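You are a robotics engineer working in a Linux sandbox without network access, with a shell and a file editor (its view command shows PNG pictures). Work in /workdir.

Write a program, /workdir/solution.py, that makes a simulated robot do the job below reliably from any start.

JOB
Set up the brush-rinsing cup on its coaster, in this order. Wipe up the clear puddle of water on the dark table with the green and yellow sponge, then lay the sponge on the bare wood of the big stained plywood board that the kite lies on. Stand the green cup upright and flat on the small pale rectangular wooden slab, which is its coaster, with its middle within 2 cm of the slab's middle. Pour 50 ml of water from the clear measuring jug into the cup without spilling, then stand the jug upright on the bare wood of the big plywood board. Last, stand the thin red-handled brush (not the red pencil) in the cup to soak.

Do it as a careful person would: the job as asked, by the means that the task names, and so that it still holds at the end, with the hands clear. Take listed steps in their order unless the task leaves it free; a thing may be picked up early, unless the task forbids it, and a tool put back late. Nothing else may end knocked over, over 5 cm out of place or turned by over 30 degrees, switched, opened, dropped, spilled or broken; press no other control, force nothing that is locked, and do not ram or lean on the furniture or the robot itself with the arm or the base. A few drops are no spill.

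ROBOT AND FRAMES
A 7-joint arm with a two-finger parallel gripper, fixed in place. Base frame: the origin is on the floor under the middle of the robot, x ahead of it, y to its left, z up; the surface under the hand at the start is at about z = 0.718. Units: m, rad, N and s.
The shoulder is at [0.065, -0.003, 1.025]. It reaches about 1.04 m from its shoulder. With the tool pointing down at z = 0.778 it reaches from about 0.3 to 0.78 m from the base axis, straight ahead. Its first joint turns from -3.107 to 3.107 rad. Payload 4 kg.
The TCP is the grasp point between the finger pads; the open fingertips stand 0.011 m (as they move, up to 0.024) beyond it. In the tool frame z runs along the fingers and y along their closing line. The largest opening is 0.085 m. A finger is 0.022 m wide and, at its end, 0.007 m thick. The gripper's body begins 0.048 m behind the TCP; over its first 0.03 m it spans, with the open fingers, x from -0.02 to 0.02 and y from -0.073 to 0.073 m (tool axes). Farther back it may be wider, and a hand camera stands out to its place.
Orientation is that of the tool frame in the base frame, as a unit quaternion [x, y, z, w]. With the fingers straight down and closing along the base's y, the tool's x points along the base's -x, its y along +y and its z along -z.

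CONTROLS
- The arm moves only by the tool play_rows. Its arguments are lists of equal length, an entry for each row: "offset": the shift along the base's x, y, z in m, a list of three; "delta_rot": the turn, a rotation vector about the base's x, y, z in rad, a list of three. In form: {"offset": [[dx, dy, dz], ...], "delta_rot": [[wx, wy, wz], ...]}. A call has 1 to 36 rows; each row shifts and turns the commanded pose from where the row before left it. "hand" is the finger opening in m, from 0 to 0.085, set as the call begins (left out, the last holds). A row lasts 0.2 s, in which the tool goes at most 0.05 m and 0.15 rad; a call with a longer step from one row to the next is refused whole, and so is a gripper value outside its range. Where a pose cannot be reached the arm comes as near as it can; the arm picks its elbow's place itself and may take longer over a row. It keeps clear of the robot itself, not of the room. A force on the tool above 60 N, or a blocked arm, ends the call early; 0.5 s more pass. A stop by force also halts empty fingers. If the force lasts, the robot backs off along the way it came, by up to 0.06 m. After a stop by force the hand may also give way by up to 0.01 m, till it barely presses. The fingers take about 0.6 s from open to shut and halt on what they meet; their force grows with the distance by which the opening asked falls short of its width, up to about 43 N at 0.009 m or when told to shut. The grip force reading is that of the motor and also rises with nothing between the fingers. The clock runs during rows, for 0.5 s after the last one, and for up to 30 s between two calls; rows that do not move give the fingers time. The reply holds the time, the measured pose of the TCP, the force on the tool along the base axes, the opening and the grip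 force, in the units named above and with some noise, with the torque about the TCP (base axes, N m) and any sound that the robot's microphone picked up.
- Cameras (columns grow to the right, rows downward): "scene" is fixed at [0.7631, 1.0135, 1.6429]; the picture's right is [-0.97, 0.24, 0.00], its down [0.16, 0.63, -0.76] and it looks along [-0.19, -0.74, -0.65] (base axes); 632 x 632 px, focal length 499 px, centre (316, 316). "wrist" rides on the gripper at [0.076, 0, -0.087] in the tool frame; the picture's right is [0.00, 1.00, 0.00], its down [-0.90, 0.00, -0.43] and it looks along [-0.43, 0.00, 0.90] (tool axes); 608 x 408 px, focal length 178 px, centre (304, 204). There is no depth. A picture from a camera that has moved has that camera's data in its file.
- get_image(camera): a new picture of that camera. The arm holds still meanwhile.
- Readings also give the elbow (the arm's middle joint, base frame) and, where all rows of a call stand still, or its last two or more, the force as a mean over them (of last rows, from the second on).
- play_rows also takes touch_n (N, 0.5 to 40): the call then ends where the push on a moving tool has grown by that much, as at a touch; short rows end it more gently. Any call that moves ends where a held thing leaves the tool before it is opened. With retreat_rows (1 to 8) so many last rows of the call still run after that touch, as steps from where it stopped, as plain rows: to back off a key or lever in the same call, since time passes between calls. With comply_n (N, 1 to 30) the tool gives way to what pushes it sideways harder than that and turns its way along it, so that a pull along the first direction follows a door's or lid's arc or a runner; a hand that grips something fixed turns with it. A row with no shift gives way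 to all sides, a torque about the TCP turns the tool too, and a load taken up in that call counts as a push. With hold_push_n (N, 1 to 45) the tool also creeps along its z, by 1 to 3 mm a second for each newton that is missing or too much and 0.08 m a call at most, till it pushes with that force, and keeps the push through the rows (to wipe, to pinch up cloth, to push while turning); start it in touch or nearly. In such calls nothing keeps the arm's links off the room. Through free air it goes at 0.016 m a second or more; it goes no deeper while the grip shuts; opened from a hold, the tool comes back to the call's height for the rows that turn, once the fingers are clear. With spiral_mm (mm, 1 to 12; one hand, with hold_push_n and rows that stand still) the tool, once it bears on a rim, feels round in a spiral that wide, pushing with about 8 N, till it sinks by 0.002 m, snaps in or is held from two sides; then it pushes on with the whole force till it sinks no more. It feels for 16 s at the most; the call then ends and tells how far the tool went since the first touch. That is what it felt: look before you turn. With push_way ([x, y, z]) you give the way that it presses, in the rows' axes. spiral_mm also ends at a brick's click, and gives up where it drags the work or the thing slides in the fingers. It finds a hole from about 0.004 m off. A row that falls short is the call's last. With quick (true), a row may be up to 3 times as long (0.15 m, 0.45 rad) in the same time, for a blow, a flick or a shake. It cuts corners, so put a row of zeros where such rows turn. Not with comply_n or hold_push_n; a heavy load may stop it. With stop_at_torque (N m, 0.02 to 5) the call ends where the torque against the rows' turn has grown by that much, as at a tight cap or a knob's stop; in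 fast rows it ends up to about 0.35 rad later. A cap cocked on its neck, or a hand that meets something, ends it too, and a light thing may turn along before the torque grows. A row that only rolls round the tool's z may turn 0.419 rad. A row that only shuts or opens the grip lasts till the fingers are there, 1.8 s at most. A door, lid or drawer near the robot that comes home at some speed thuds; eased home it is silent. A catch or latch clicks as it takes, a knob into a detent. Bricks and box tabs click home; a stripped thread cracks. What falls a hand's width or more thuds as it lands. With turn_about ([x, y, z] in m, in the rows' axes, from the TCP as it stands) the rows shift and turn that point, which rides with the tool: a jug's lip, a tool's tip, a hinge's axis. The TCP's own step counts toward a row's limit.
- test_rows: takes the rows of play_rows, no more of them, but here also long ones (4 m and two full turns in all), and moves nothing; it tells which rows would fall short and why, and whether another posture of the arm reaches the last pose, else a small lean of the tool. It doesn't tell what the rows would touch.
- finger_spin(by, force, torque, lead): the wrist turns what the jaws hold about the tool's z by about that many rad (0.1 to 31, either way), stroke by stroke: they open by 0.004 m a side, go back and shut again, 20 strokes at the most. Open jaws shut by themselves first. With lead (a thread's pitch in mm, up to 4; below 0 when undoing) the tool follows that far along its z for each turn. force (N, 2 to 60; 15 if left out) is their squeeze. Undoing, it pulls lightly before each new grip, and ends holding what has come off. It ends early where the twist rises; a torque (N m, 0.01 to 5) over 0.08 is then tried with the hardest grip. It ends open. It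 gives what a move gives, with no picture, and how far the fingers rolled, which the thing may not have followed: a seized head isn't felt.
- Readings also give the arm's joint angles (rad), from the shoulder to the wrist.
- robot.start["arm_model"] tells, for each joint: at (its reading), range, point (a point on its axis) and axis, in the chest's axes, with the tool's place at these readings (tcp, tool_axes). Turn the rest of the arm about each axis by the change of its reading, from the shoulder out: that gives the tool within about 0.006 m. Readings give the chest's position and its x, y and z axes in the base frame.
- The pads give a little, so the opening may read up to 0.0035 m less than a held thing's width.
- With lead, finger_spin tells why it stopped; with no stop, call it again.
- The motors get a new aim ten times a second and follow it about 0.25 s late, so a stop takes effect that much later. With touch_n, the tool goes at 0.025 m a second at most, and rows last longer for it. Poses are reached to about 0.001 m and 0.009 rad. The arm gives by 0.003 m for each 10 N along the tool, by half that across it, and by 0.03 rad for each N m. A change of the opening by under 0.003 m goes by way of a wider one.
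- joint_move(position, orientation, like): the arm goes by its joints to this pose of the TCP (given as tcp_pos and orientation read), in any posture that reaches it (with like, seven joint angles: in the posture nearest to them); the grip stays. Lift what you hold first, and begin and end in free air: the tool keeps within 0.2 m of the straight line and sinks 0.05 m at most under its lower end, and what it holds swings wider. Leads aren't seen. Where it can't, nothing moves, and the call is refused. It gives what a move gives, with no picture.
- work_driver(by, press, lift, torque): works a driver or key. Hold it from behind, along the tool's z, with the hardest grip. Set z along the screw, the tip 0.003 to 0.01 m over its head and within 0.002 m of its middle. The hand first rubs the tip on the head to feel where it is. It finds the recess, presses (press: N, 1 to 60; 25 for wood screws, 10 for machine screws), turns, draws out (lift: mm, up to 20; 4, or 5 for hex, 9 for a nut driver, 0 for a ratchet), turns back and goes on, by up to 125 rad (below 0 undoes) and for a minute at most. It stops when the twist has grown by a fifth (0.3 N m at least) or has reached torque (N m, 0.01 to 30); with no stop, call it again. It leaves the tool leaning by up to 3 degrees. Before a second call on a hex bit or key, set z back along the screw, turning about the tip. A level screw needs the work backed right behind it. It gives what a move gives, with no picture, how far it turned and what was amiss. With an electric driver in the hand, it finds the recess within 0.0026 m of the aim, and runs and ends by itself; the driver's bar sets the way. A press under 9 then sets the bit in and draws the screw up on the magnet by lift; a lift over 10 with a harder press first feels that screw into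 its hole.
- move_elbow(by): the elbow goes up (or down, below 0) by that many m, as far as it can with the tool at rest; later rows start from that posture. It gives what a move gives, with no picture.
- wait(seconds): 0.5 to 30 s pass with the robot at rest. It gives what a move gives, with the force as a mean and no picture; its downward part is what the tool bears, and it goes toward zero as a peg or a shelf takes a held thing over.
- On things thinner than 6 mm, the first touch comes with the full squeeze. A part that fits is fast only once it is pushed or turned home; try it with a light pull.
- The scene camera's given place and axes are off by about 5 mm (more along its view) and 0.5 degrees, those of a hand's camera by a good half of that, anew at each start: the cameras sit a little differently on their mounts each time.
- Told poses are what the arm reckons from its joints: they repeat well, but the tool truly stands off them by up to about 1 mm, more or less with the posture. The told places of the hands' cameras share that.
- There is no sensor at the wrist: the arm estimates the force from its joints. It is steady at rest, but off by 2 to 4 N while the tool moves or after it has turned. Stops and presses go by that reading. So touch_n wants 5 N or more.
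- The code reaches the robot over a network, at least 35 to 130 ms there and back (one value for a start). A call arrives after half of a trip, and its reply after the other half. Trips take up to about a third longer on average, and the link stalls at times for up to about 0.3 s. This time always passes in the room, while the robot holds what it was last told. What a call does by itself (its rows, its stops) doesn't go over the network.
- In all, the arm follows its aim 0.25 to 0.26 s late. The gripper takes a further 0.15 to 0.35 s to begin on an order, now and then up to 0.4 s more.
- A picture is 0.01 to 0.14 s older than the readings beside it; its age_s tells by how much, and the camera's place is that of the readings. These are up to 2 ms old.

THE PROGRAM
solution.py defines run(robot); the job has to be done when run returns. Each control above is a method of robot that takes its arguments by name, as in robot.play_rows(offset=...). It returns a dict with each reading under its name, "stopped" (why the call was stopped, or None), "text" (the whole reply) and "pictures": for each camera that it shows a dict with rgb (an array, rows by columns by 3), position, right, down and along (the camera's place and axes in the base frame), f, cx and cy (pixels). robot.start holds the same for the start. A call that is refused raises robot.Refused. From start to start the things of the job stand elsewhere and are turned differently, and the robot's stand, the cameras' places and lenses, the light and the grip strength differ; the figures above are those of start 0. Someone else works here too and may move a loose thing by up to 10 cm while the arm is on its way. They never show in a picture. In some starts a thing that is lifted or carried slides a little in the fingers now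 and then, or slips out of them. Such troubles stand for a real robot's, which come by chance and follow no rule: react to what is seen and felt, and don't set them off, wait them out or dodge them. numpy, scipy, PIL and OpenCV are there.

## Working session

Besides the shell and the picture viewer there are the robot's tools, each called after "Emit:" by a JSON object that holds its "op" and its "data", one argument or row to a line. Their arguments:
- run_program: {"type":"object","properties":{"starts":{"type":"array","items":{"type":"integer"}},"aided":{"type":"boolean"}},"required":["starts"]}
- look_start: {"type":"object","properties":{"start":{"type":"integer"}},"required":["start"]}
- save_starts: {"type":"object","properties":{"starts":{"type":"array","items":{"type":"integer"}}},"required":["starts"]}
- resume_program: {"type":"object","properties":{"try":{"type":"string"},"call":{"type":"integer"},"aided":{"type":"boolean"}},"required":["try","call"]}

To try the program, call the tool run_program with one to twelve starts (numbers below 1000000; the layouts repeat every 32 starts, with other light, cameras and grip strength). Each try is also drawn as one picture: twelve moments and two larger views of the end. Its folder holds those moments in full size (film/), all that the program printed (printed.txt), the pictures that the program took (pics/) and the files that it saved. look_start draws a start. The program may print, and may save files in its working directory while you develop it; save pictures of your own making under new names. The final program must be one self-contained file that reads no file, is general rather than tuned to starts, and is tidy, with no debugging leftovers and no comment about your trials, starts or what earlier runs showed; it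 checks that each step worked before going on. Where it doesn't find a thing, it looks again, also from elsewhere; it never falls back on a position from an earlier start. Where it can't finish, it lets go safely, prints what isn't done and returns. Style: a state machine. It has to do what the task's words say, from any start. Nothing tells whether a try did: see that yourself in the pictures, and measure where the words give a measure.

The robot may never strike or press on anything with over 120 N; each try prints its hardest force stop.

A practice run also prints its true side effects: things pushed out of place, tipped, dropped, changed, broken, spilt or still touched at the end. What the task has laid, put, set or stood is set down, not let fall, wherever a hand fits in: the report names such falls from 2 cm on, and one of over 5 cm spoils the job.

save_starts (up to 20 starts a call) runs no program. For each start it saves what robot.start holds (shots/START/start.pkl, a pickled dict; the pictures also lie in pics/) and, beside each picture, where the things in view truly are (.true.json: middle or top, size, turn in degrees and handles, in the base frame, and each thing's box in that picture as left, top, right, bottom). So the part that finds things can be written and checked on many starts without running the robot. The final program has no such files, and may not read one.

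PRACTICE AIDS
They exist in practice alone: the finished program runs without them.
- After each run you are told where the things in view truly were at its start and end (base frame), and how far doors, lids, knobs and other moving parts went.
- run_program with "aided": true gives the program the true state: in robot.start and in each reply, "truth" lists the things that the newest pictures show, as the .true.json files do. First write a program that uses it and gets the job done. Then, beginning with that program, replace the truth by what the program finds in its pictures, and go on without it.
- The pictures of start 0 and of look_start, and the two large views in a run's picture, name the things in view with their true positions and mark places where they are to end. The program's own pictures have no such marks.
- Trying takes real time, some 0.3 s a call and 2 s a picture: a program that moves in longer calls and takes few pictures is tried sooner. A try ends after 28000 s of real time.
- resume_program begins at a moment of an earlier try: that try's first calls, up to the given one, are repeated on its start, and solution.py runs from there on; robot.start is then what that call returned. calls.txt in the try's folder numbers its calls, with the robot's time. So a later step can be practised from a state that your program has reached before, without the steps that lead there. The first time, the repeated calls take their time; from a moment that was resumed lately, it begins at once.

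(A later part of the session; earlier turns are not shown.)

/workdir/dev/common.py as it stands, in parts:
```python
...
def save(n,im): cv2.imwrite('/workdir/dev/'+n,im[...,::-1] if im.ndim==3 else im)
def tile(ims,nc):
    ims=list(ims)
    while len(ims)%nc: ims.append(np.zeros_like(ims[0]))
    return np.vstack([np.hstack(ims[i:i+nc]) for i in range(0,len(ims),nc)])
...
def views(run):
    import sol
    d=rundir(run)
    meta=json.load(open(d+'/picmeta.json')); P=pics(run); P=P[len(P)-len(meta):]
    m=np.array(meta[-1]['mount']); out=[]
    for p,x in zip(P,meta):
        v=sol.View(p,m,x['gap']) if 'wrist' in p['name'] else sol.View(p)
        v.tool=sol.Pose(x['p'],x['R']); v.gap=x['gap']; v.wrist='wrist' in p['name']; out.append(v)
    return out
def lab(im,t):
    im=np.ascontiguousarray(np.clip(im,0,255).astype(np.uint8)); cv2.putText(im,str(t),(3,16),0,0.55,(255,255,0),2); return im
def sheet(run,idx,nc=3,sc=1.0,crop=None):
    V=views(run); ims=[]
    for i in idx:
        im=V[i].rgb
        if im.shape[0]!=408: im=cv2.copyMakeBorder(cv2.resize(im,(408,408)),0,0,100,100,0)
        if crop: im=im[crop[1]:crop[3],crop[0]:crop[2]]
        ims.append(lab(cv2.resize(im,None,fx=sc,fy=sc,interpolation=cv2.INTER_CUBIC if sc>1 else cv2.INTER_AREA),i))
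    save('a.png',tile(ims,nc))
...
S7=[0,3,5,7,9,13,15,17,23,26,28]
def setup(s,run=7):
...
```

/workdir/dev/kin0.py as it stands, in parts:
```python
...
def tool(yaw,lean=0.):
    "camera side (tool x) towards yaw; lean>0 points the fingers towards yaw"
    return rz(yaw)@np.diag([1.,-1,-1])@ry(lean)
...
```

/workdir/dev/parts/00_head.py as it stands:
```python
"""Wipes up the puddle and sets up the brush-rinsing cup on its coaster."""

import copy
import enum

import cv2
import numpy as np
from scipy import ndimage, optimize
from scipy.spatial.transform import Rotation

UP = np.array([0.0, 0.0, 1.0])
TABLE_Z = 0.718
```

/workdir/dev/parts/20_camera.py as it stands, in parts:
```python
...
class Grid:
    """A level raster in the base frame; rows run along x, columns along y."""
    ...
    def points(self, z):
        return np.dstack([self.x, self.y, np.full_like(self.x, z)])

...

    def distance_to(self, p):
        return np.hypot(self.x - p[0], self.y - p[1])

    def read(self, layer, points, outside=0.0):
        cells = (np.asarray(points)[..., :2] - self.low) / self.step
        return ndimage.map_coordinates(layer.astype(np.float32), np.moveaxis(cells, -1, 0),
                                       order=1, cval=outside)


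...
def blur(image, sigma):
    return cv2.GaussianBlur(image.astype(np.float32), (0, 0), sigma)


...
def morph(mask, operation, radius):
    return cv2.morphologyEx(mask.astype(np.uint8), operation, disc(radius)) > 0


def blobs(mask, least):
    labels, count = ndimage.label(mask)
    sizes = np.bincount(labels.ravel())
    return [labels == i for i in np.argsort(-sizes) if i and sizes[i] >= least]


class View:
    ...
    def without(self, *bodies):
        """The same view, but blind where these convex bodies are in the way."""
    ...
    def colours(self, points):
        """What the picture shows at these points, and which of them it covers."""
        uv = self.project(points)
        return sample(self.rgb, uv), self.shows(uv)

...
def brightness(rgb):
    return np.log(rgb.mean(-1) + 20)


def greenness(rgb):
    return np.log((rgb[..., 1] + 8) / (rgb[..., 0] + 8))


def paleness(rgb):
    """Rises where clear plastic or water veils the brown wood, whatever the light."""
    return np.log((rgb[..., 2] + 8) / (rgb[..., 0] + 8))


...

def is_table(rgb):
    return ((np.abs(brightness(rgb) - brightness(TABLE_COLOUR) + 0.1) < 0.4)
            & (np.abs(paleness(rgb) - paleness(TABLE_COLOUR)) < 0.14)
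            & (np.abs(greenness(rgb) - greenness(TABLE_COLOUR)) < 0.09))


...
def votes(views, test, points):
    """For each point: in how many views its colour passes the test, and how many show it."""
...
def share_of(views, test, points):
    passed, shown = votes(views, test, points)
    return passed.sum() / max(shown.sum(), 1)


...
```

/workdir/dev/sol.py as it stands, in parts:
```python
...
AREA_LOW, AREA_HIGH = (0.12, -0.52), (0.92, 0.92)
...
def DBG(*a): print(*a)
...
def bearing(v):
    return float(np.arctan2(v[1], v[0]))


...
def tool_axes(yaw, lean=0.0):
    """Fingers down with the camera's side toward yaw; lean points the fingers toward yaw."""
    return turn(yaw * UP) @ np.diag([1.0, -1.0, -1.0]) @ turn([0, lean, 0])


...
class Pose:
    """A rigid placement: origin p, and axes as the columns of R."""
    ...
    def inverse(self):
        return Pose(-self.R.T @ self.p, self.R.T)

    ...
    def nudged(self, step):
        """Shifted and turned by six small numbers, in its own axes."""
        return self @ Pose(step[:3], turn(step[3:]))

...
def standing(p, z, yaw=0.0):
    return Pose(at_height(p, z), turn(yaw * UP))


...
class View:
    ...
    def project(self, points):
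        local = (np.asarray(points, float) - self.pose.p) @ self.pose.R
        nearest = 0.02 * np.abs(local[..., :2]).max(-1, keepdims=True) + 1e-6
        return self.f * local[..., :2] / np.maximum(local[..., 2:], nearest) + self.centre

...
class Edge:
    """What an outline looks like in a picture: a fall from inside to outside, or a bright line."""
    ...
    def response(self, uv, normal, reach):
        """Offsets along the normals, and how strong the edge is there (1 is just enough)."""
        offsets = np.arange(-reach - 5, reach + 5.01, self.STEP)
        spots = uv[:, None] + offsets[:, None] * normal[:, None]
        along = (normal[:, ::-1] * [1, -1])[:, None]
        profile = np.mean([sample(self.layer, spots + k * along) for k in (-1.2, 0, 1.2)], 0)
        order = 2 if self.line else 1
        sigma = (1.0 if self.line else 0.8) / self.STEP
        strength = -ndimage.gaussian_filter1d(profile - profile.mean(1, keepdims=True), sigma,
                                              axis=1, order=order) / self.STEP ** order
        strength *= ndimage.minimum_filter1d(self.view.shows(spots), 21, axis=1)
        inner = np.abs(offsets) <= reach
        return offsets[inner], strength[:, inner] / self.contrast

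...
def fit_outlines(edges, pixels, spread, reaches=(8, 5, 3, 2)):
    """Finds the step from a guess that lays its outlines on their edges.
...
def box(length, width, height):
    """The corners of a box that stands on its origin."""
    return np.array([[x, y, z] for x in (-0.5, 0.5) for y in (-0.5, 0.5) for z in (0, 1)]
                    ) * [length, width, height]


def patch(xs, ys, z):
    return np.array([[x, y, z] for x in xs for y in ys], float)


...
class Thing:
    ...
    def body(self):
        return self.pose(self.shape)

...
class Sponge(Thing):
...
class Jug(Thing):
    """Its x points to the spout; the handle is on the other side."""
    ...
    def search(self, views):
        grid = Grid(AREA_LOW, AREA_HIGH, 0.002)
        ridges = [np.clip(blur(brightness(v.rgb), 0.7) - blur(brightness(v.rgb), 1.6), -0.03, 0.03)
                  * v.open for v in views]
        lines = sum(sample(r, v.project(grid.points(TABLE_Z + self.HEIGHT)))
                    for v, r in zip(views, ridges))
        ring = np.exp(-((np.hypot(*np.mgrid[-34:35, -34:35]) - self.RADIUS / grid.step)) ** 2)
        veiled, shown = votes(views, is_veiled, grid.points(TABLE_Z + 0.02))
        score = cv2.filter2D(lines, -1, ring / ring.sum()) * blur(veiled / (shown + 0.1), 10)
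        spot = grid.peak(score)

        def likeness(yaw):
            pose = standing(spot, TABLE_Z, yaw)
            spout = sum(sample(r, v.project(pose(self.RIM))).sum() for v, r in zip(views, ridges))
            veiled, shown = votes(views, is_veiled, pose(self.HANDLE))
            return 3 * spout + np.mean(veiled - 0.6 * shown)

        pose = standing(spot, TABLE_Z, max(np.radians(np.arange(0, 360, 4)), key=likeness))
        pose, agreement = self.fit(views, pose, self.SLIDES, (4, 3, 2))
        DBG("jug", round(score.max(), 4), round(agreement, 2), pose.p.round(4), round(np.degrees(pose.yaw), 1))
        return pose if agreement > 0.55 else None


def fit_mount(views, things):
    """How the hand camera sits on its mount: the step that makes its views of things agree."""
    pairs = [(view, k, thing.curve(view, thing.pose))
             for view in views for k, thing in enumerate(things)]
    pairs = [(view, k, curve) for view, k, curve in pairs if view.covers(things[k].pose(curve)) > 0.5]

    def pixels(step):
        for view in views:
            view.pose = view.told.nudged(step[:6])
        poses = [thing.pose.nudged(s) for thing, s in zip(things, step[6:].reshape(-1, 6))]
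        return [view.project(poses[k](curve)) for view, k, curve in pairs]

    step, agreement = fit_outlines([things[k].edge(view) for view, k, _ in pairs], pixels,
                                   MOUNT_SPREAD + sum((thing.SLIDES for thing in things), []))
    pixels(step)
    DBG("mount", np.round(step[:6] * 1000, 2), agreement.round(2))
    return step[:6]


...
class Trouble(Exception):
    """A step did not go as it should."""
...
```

View /workdir/dev/a.png

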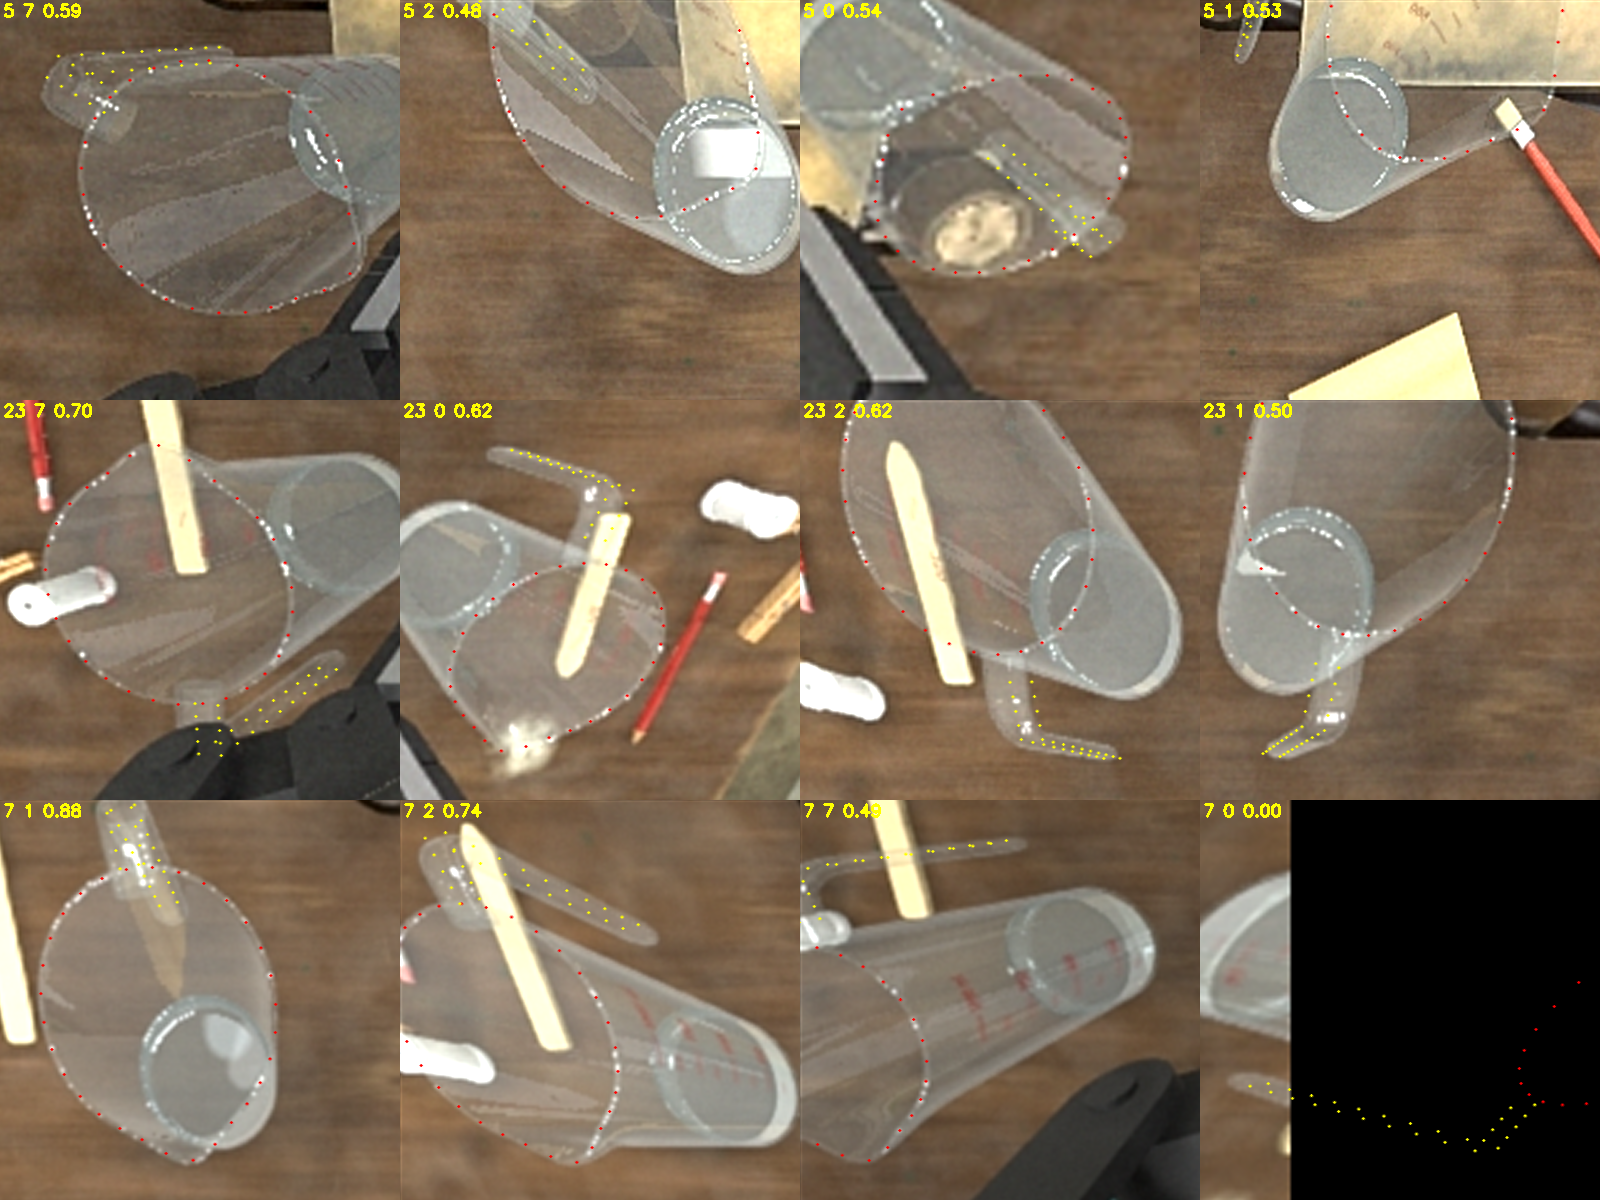

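```bash
cd /workdir/dev; python - <<'E'
s=open('parts/22_edges.py').read()
s=s.replace("for k in (-1.2, 0, 1.2)]","for k in range(-2, 3)]")
open('parts/22_edges.py','w').write(s)
s=open('parts/30_things.py').read()
s=s.replace("agreement > 0.55 else","agreement > 0.45 else")
s=s.replace('''def fit_mount(''','''class Brush(Thing):
    """Its origin is the tip of the bristles, and its x points out of them."""

    name = "brush"
    LENGTH, HEAD, THICKNESS = 0.173, 0.038, 0.007
    shape = box(LENGTH, 0.013, THICKNESS) - [LENGTH / 2, 0, THICKNESS / 2]
    BRISTLES = patch(np.linspace(-0.015, -0.005, 5), [-0.003, 0, 0.003], 0)
    FERRULE = patch(np.linspace(-0.033, -0.025, 4), [-0.003, 0, 0.003], 0)

    def search(self, views):
        """Looks for a red stick with a metal ferrule and pale bristles, which no pencil has."""
        grid = Grid(AREA_LOW, AREA_HIGH, 0.0015)
        level = TABLE_Z + self.THICKNESS / 2
        passed, shown = votes(views, is_red, grid.points(level))
        best = (0.5, None)
        for blob in blobs(morph(passed > 0.4 * shown, cv2.MORPH_CLOSE, 3), 120):
            places = grid.places(blob)
            middle = places.mean(0)
            axes = np.linalg.svd(places - middle, full_matrices=False)[2]
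            along, across = axes @ (places - middle).T
            if not 0.08 < np.ptp(along) < 0.15 or across.std() > 0.004:
                continue
            for way, end in (axes[0], along.max()), (-axes[0], -along.min()):
                pose = standing(middle + (end + self.HEAD) * way, level, bearing(way))
                score = (share_of(views, is_pale_wood, pose(self.BRISTLES))
                         * share_of(views, lambda rgb: paleness(rgb) > -0.3, pose(self.FERRULE)))
                DBG("brush", round(score, 2), round(np.ptp(along), 3), pose.p.round(4))
                best = max(best, (score, pose), key=lambda entry: entry[0])
        return best[1]


def hull_of(mask):
    corners = cv2.convexHull(cv2.findNonZero(mask.astype(np.uint8)))
    return cv2.fillPoly(np.zeros(mask.shape, np.uint8), [corners], 1) > 0


def find_table(views):
    """The outline of the table top, as the corners of a convex polygon."""
    grid = Grid(AREA_LOW, AREA_HIGH, 0.002)
    passed, shown = votes(views, is_table, grid.points(TABLE_Z))
    wood = morph(blur(passed > 0.6 * shown, 1.5) > 0.5, cv2.MORPH_OPEN, 12)
    if not wood.any():
        raise Trouble("the table is not in sight")
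    return cv2.convexHull(grid.places(blobs(wood, 1)[0]).astype(np.float32))[:, 0]


def find_water(views, table, grid, least_area):
    """The wet patches of the table, largest first. Water looks pale from every side; gloss not."""
    veils, lights = [], []
    for view in views:
        rgb, seen = view.colours(grid.points(TABLE_Z))
        rgb = blur(rgb, 1.0)
        seen = ndimage.minimum_filter(seen, 5)
        wood = seen & is_table(rgb)
        if wood.any():
            veils.append(np.where(seen, paleness(rgb) - np.median(paleness(rgb)[wood]), np.inf))
            lights.append(np.where(seen, brightness(rgb) - np.median(brightness(rgb)[wood]), np.inf))
    if not veils:
        return []
    veil, light = np.min(veils, 0), np.min(lights, 0)
    wet = (np.abs(veil - 0.24) < 0.13) & (np.abs(light - 0.15) < 0.3) & grid.inside(table)
    return [grid.places(ndimage.binary_fill_holes(blob))
            for blob in blobs(morph(wet, cv2.MORPH_OPEN, 1), least_area / grid.step ** 2)]


def find_bare_board(views, grid):
    """For each cell of the big board: how far the bare wood reaches round it."""
    passed, shown = votes(views, is_plywood, grid.points(BOARD_Z))
    white, _ = votes(views, lambda rgb: rgb.min(-1) > 170, grid.points(BOARD_Z))
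    bare = morph((shown > 0) & (passed == shown), cv2.MORPH_OPEN, 1)
    bare = morph(bare, cv2.MORPH_CLOSE, 0.009 / grid.step) & ~((white > 0) & (passed < shown))
    boards = blobs(morph(bare, cv2.MORPH_OPEN, 0.015 / grid.step), 0.03 / grid.step ** 2)
    if not boards:
        raise Trouble("the big board is not in sight")
    return ndimage.distance_transform_edt(np.pad(boards[0], 1))[1:-1, 1:-1] * grid.step


def fit_mount(''')
s=s.replace('''def hull_of(mask):
    corners = cv2.convexHull(cv2.findNonZero(mask.astype(np.uint8)))
    return cv2.fillPoly(np.zeros(mask.shape, np.uint8), [corners], 1) > 0


''','')
open('parts/30_things.py','w').write(s)
s=open('parts/20_camera.py').read()
s=s.replace('''def is_table(''','''def is_plywood(rgb):
    return (rgb.mean(-1) > 105) & (paleness(rgb) < -0.17) & (np.abs(greenness(rgb) + 0.1) < 0.1)


def is_table(''')
s=s.replace('''    def distance_to(self, p):''','''    def inside(self, polygon):
        corners = np.round((polygon - self.low)[:, ::-1] / self.step).astype(np.int32)
        return cv2.fillPoly(np.zeros(self.x.shape, np.uint8), [corners], 1) > 0

    def distance_to(self, p):''')
open('parts/20_camera.py','w').write(s)
s=open('parts/00_head.py').read().replace("TABLE_Z = 0.718\n","TABLE_Z = 0.718\nBOARD_Z = TABLE_Z + 0.002\n")
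open('parts/00_head.py','w').write(s)
E
sh build.sh
cat > t.py <<'E'
from common import *
import sol,time
from sol import *
np.set_printoptions(precision=3,suppress=True,linewidth=200)
ims=[]
for s in S7:
    V,t,slab,cup=setup(s); L=[]; sol.DBG=lambda *a:L.append(a)
    sp,jug,br=Sponge(),Jug(),Brush()
    for th in (sp,jug,br): th.pose=th.search(V)
    b=t['glue brush']
    print(s,br.pose and ((br.pose([-.0865,0,0])-b['centre'])*1000).round(1),[(round(float(l[1]),2),float(l[2])) for l in L if l[0]=='brush'],end=' ')
    tab=find_table(V); W=[v.without(*[th.body() for th in (slab,cup,sp,jug,br)],jug.pose(jug.HANDLE)) for v in V]
    g=Grid(AREA_LOW,AREA_HIGH,0.002); w=find_water(W,tab,g,2e-5); print([(len(x),x.mean(0)) for x in w[:3]])
    room=find_bare_board([W[7]],g)
    C=[v.colours(g.points(TABLE_Z)) for v in W]; im=sum(c*k[...,None] for c,k in C)/np.maximum(sum(k for c,k in C),1)[...,None]
    im[~g.inside(tab)]*=0.5
    for x in w: c=np.round((x-g.low)/g.step).astype(int); im[c[:,0],c[:,1]]=(0,100,255)
    im[(room>0)&(room<.003)]=(255,0,0); im[room>.065]=(255,0,255)
    ims.append(lab(cv2.resize(im,None,fx=.8,fy=.8,interpolation=cv2.INTER_AREA),s))
save('a.png',tile(ims,3))
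E
python t.py
```

```text
0 [1.9 1.1 0.5] [(0.0, 0.132), (0.89, 0.132)] [(2048, array([0.609, 0.121])), (1391, array([0.258, 0.357])), (184, array([0.756, 0.693]))]
3 [2.8 0.6 0.5] [(0.0, 0.131), (0.83, 0.131)] [(1437, array([0.257, 0.308])), (1146, array([0.608, 0.138])), (421, array([0.731, 0.641]))]
5 [-0.5 -0.4  0.5] [(0.71, 0.135), (0.0, 0.135)] [(1592, array([0.61 , 0.171])), (1377, array([0.258, 0.408])), (108, array([0.754, 0.743]))]
7 [-4.  -0.1  0.5] [(0.83, 0.132), (0.0, 0.132)] [(1574, array([0.611, 0.163])), (1395, array([0.26 , 0.408])), (332, array([0.73, 0.74]))]
9 [-0.1 -1.1  0.5] [(0.0, 0.134), (0.97, 0.134)] [(1674, array([0.61 , 0.172])), (1373, array([0.259, 0.408])), (128, array([0.755, 0.742]))]
13 [ 0.1  1.4 -0.5] [(0.98, 0.134), (0.0, 0.134)] [(751, array([0.267, 0.375])), (328, array([0.609, 0.267])), (164, array([0.822, 0.825]))]
15 [-0.1 -2.3  0.5] [(0.0, 0.133), (1.0, 0.133)] [(1422, array([0.259, 0.257])), (891, array([0.61 , 0.122])), (359, array([ 0.608, -0.094]))]
17 [ 0.6 -1.   0.5] [(0.0, 0.132), (1.0, 0.132)] [(1395, array([0.259, 0.308])), (1225, array([0.611, 0.118])), (342, array([0.729, 0.64 ]))]
23 [-1.8  1.1  0.5] [(1.0, 0.135), (0.0, 0.135)] [(1434, array([0.257, 0.207])), (1013, array([0.609, 0.097])), (271, array([ 0.602, -0.158]))]
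26 [ 0.6 -1.2  0.5] [(0.99, 0.133), (0.0, 0.133)] [(2047, array([0.611, 0.167])), (1364, array([0.259, 0.409])), (142, array([0.807, 0.882]))]
28 [-1.4 -1.   0.5] [(0.91, 0.136), (0.0, 0.136)] [(888, array([0.264, 0.37 ])), (331, array([0.727, 0.687])), (84, array([0.218, 0.643]))]
```

View /workdir/dev/a.png

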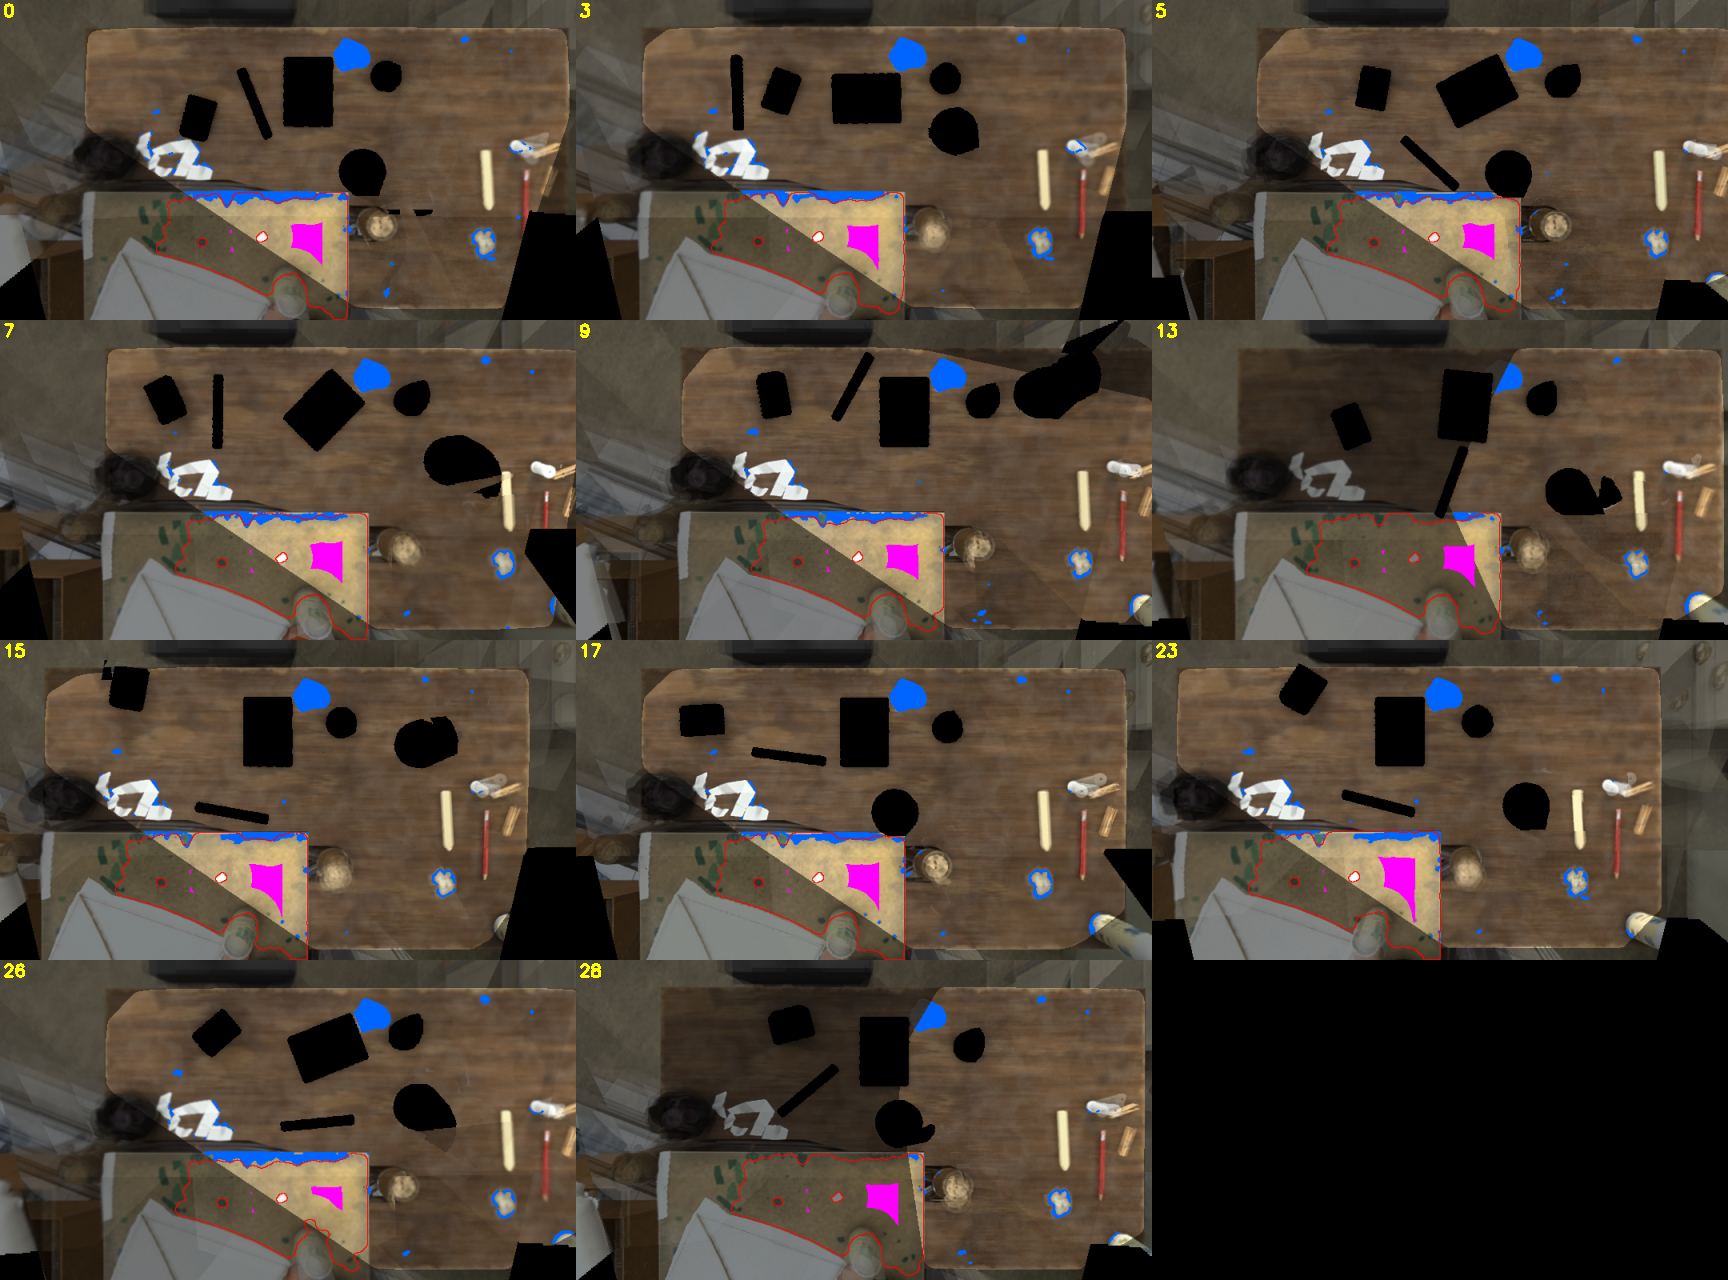

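```bash
cd /workdir/dev; sed -i "s/sol.View(p,m,x\['gap'\])/sol.View(p,m,np.array(meta[-1].get('gains',1.0)),x['gap'])/" common.py
cat > t.py <<'E'
from common import *
from sol import *
V=views(5)
for i in (23,25,27,28,29,31,33,35,37,41,45,49): print(i,round(np.degrees((V[i].tool@Pose([-0.094,0,0.122],tool_axes(0,0.75)).inverse()).tilt),1),end='; ')
sheet(5,(23,27,28,29,31,33,35,49),4,2.5,(214,60,394,240))
a=cv2.imread('a.png'); b=np.hstack([V[i].rgb[...,::-1] for i in (21,22,29)]).astype(np.uint8)[:,:a.shape[1]]
cv2.imwrite('a.png',np.vstack([a,b]))
x,y,z=np.mgrid[-.06:.075:.001,-.06:.06:.001,.005:.145:.001]
bump=np.interp(np.abs(np.arctan2(y,x)),np.radians([0,4,8,12,16,22,28,44]),[0.0113,0.0109,0.009,0.0069,0.0048,0.0023,0.0009,0])*np.clip((z-.11)/.035,0,1)
ins=np.hypot(x,y)<.0482+.064*z+bump
print()
for lip in (.0695,.0575): print([(t,round((ins&(-(x-lip)*np.sin(np.radians(t))+(z-.145)*np.cos(np.radians(t))<0)).sum()/1000)) for t in range(60,84,2)])
print((ins&(z<.0253)).sum()/1000)
E
python t.py
```

```text
23 59.4; 25 64.2; 27 66.9; 28 70.1; 29 70.4; 31 70.7; 33 72.0; 35 73.2; 37 73.8; 41 75.8; 45 77.7; 49 80.2; 
[(60, 252), (62, 213), (64, 176), (66, 142), (68, 111), (70, 83), (72, 58), (74, 38), (76, 20), (78, 8), (80, 1), (82, 0)]
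[(60, 389), (62, 346), (64, 305), (66, 266), (68, 228), (70, 192), (72, 160), (74, 129), (76, 99), (78, 74), (80, 51), (82, 31)]
159.461
```

View /workdir/dev/a.png

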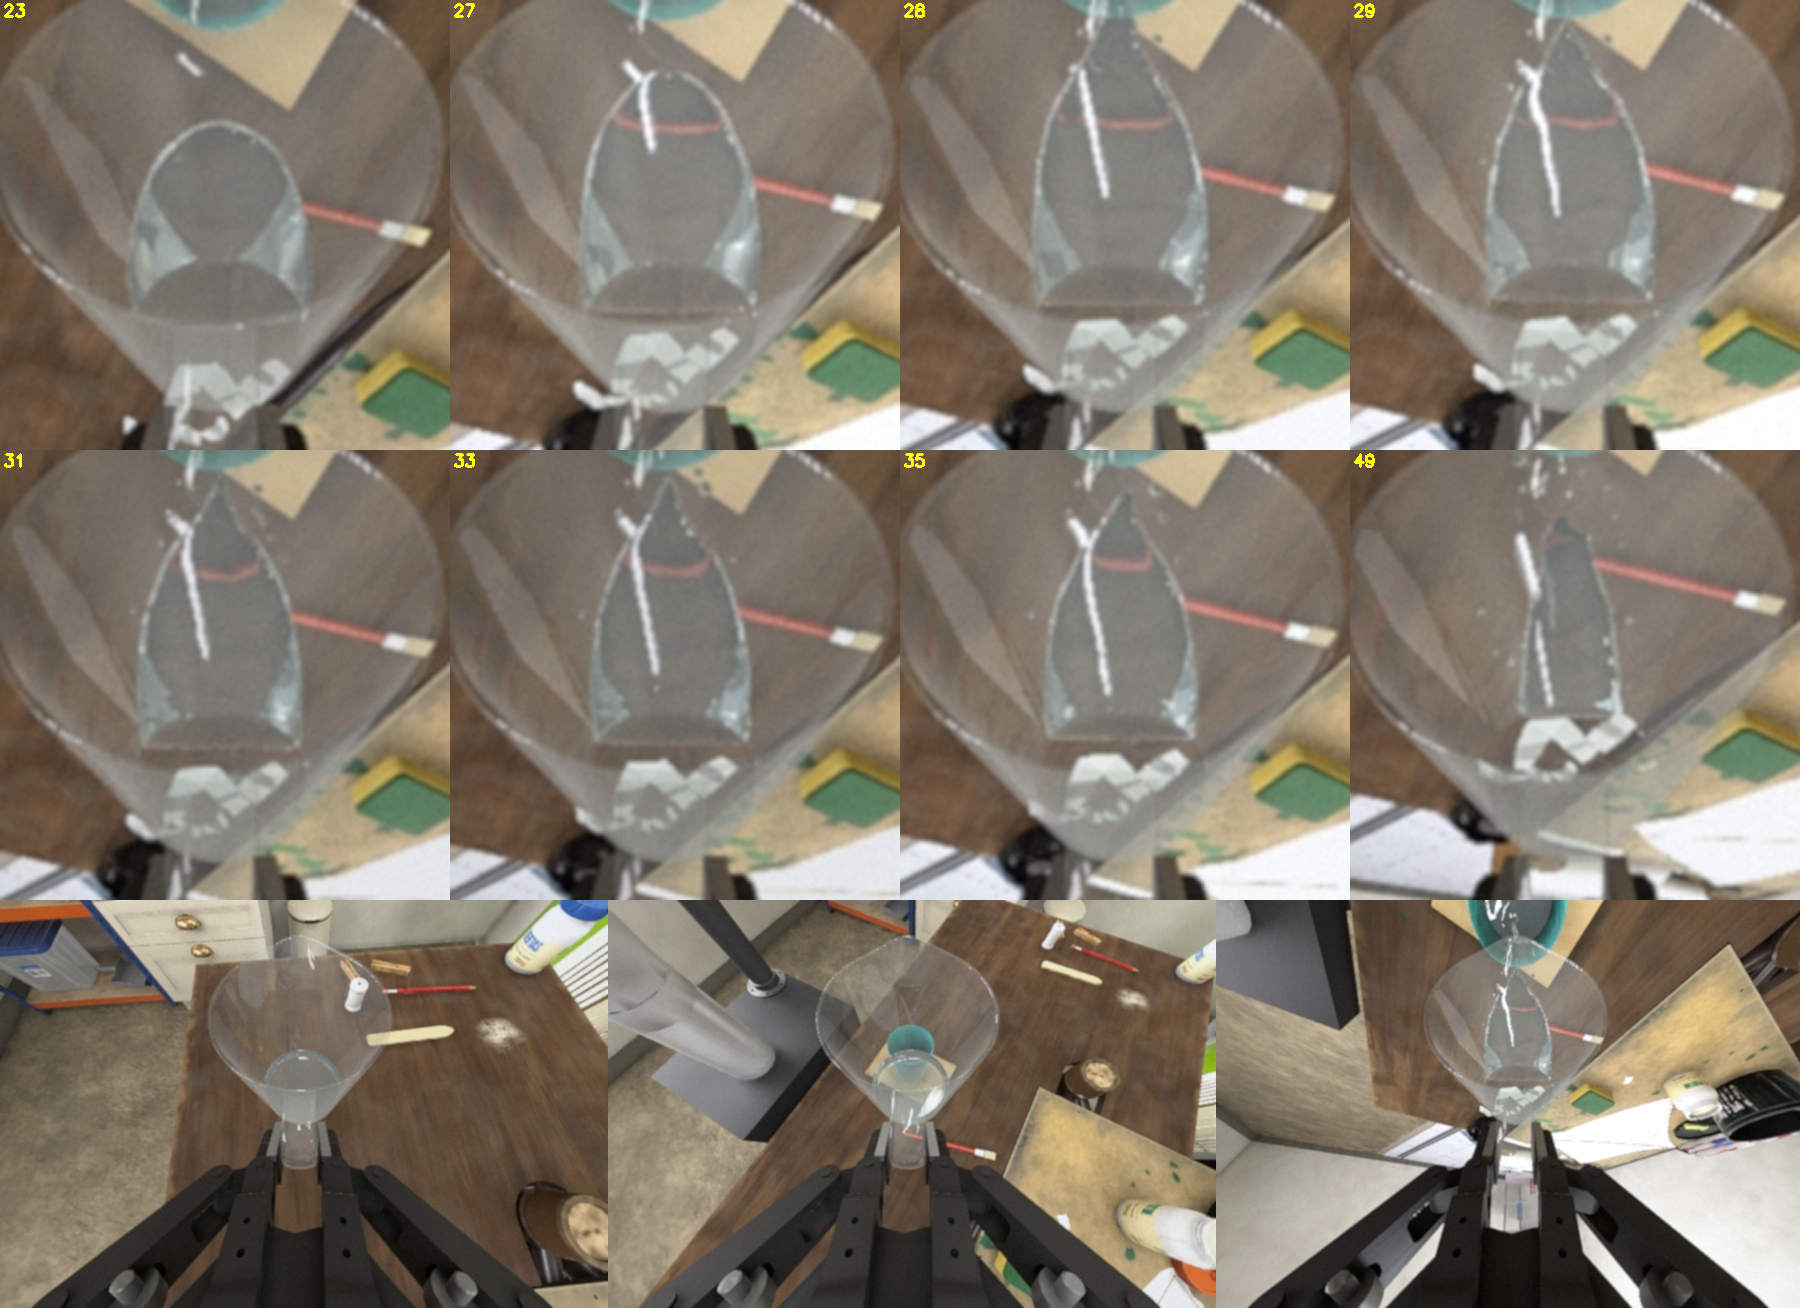

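```bash
cd /workdir/dev; cat > t.py <<'E'
from common import *
from sol import *
np.set_printoptions(precision=1,suppress=True,linewidth=200)
V=views(5); G=Pose([-0.094,0,0.122],tool_axes(0,0.75))
L=dict(mean=brightness,blue=lambda r:np.log(r[...,2]+20),blue2=lambda r:np.log(r[...,2]+20)-0.5*np.log(r[...,0]+20))
for i in (19,21,22,23,29,41,50,51,52,53):
    v=V[i]; print(i,end=' ')
    if not v.wrist: continue
    for n,f in L.items():
        T=V[min(i,52)].tool
        s,a=fit_outlines([Edge(v,f(v.rgb),0.005,True)],lambda s:[v.project((T.nudged(s)@G.inverse())(Jug.RIM))],[.005,.002,.005,.03,.2,.03],(12,8,5,3,2))
        print(n,int(a[0]*100),s[:3]*1000,np.degrees(s[3:]),end=' | ')
    print()
sheet(5,(52,53,4,5,7,13,14,15,55,56,57,58),3,1)
E
python t.py
```

```text
19 mean 89 [-1.9  0.5  2.5] [ 0.6 -0.6 -1.4] | blue 90 [-1.8  0.5  2.4] [ 0.6 -0.7 -1.3] | blue2 91 [-1.8  0.5  2.3] [ 0.7 -0.7 -1.3] | 
21 mean 90 [-1.8  0.7  2.4] [ 0.8 -0.6 -1.4] | blue 91 [-1.8  0.6  2.2] [ 0.8 -0.6 -1.3] | blue2 91 [-1.8  0.4  2.1] [ 0.7 -0.7 -1.2] | 
22 mean 90 [-2.6 -3.   3.5] [-0.5 -0.4  0.3] | blue 90 [-2.5 -2.7  3.3] [-0.5 -0.5  0.1] | blue2 88 [-2.5 -2.5  3.2] [-0.5 -0.5 -0.1] | 
23 mean 90 [-2.2 -1.   1.4] [ 0.1 -0.9 -0.2] | blue 92 [-2.3 -0.7  1.4] [ 0.2 -0.9 -0.3] | blue2 88 [-2.2 -1.2  1.4] [ 0.  -1.  -0.1] | 
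29 mean 84 [-2.1 -0.8  1.6] [ 0.3 -1.  -0.3] | blue 86 [-2.1 -0.2  1.6] [ 0.5 -0.9 -0.6] | blue2 89 [-1.9 -0.2  1.5] [ 0.5 -1.  -0.6] | 
41 mean 78 [-1.9 -3.3  4.5] [-1.2 -0.6 -0.9] | blue 88 [-2.3 -0.7  1.7] [ 0.5 -0.9 -0.4] | blue2 87 [-2.3 -0.9  1.5] [ 0.4 -0.9 -0.2] | 
50 51 mean 81 [-2.3 -1.1  2.8] [ 0.1 -0.7 -0.3] | blue 81 [-2.3 -1.   2.7] [ 0.1 -0.7 -0.3] | blue2 85 [-2.2 -1.   2.6] [ 0.1 -0.7 -0.2] | 
52 mean 45 [ 0.6 10.8  2. ] [ -2.8   1.5 -10.9] | blue 40 [0.1 9.8 1.4] [-2.7  1.6 -9.7] | blue2 41 [ 0.3 11.9  1.5] [ -1.9   1.6 -10.7] | 
53 mean 59 [ -2.9  11.7 -14.7] [ 3.8 -5.  -4. ] | blue 60 [ -3.1  11.5 -14.8] [ 3.7 -4.9 -3.9] | blue2 59 [ -3.9  11.3 -14.8] [ 3.6 -4.6 -4. ] | 
```

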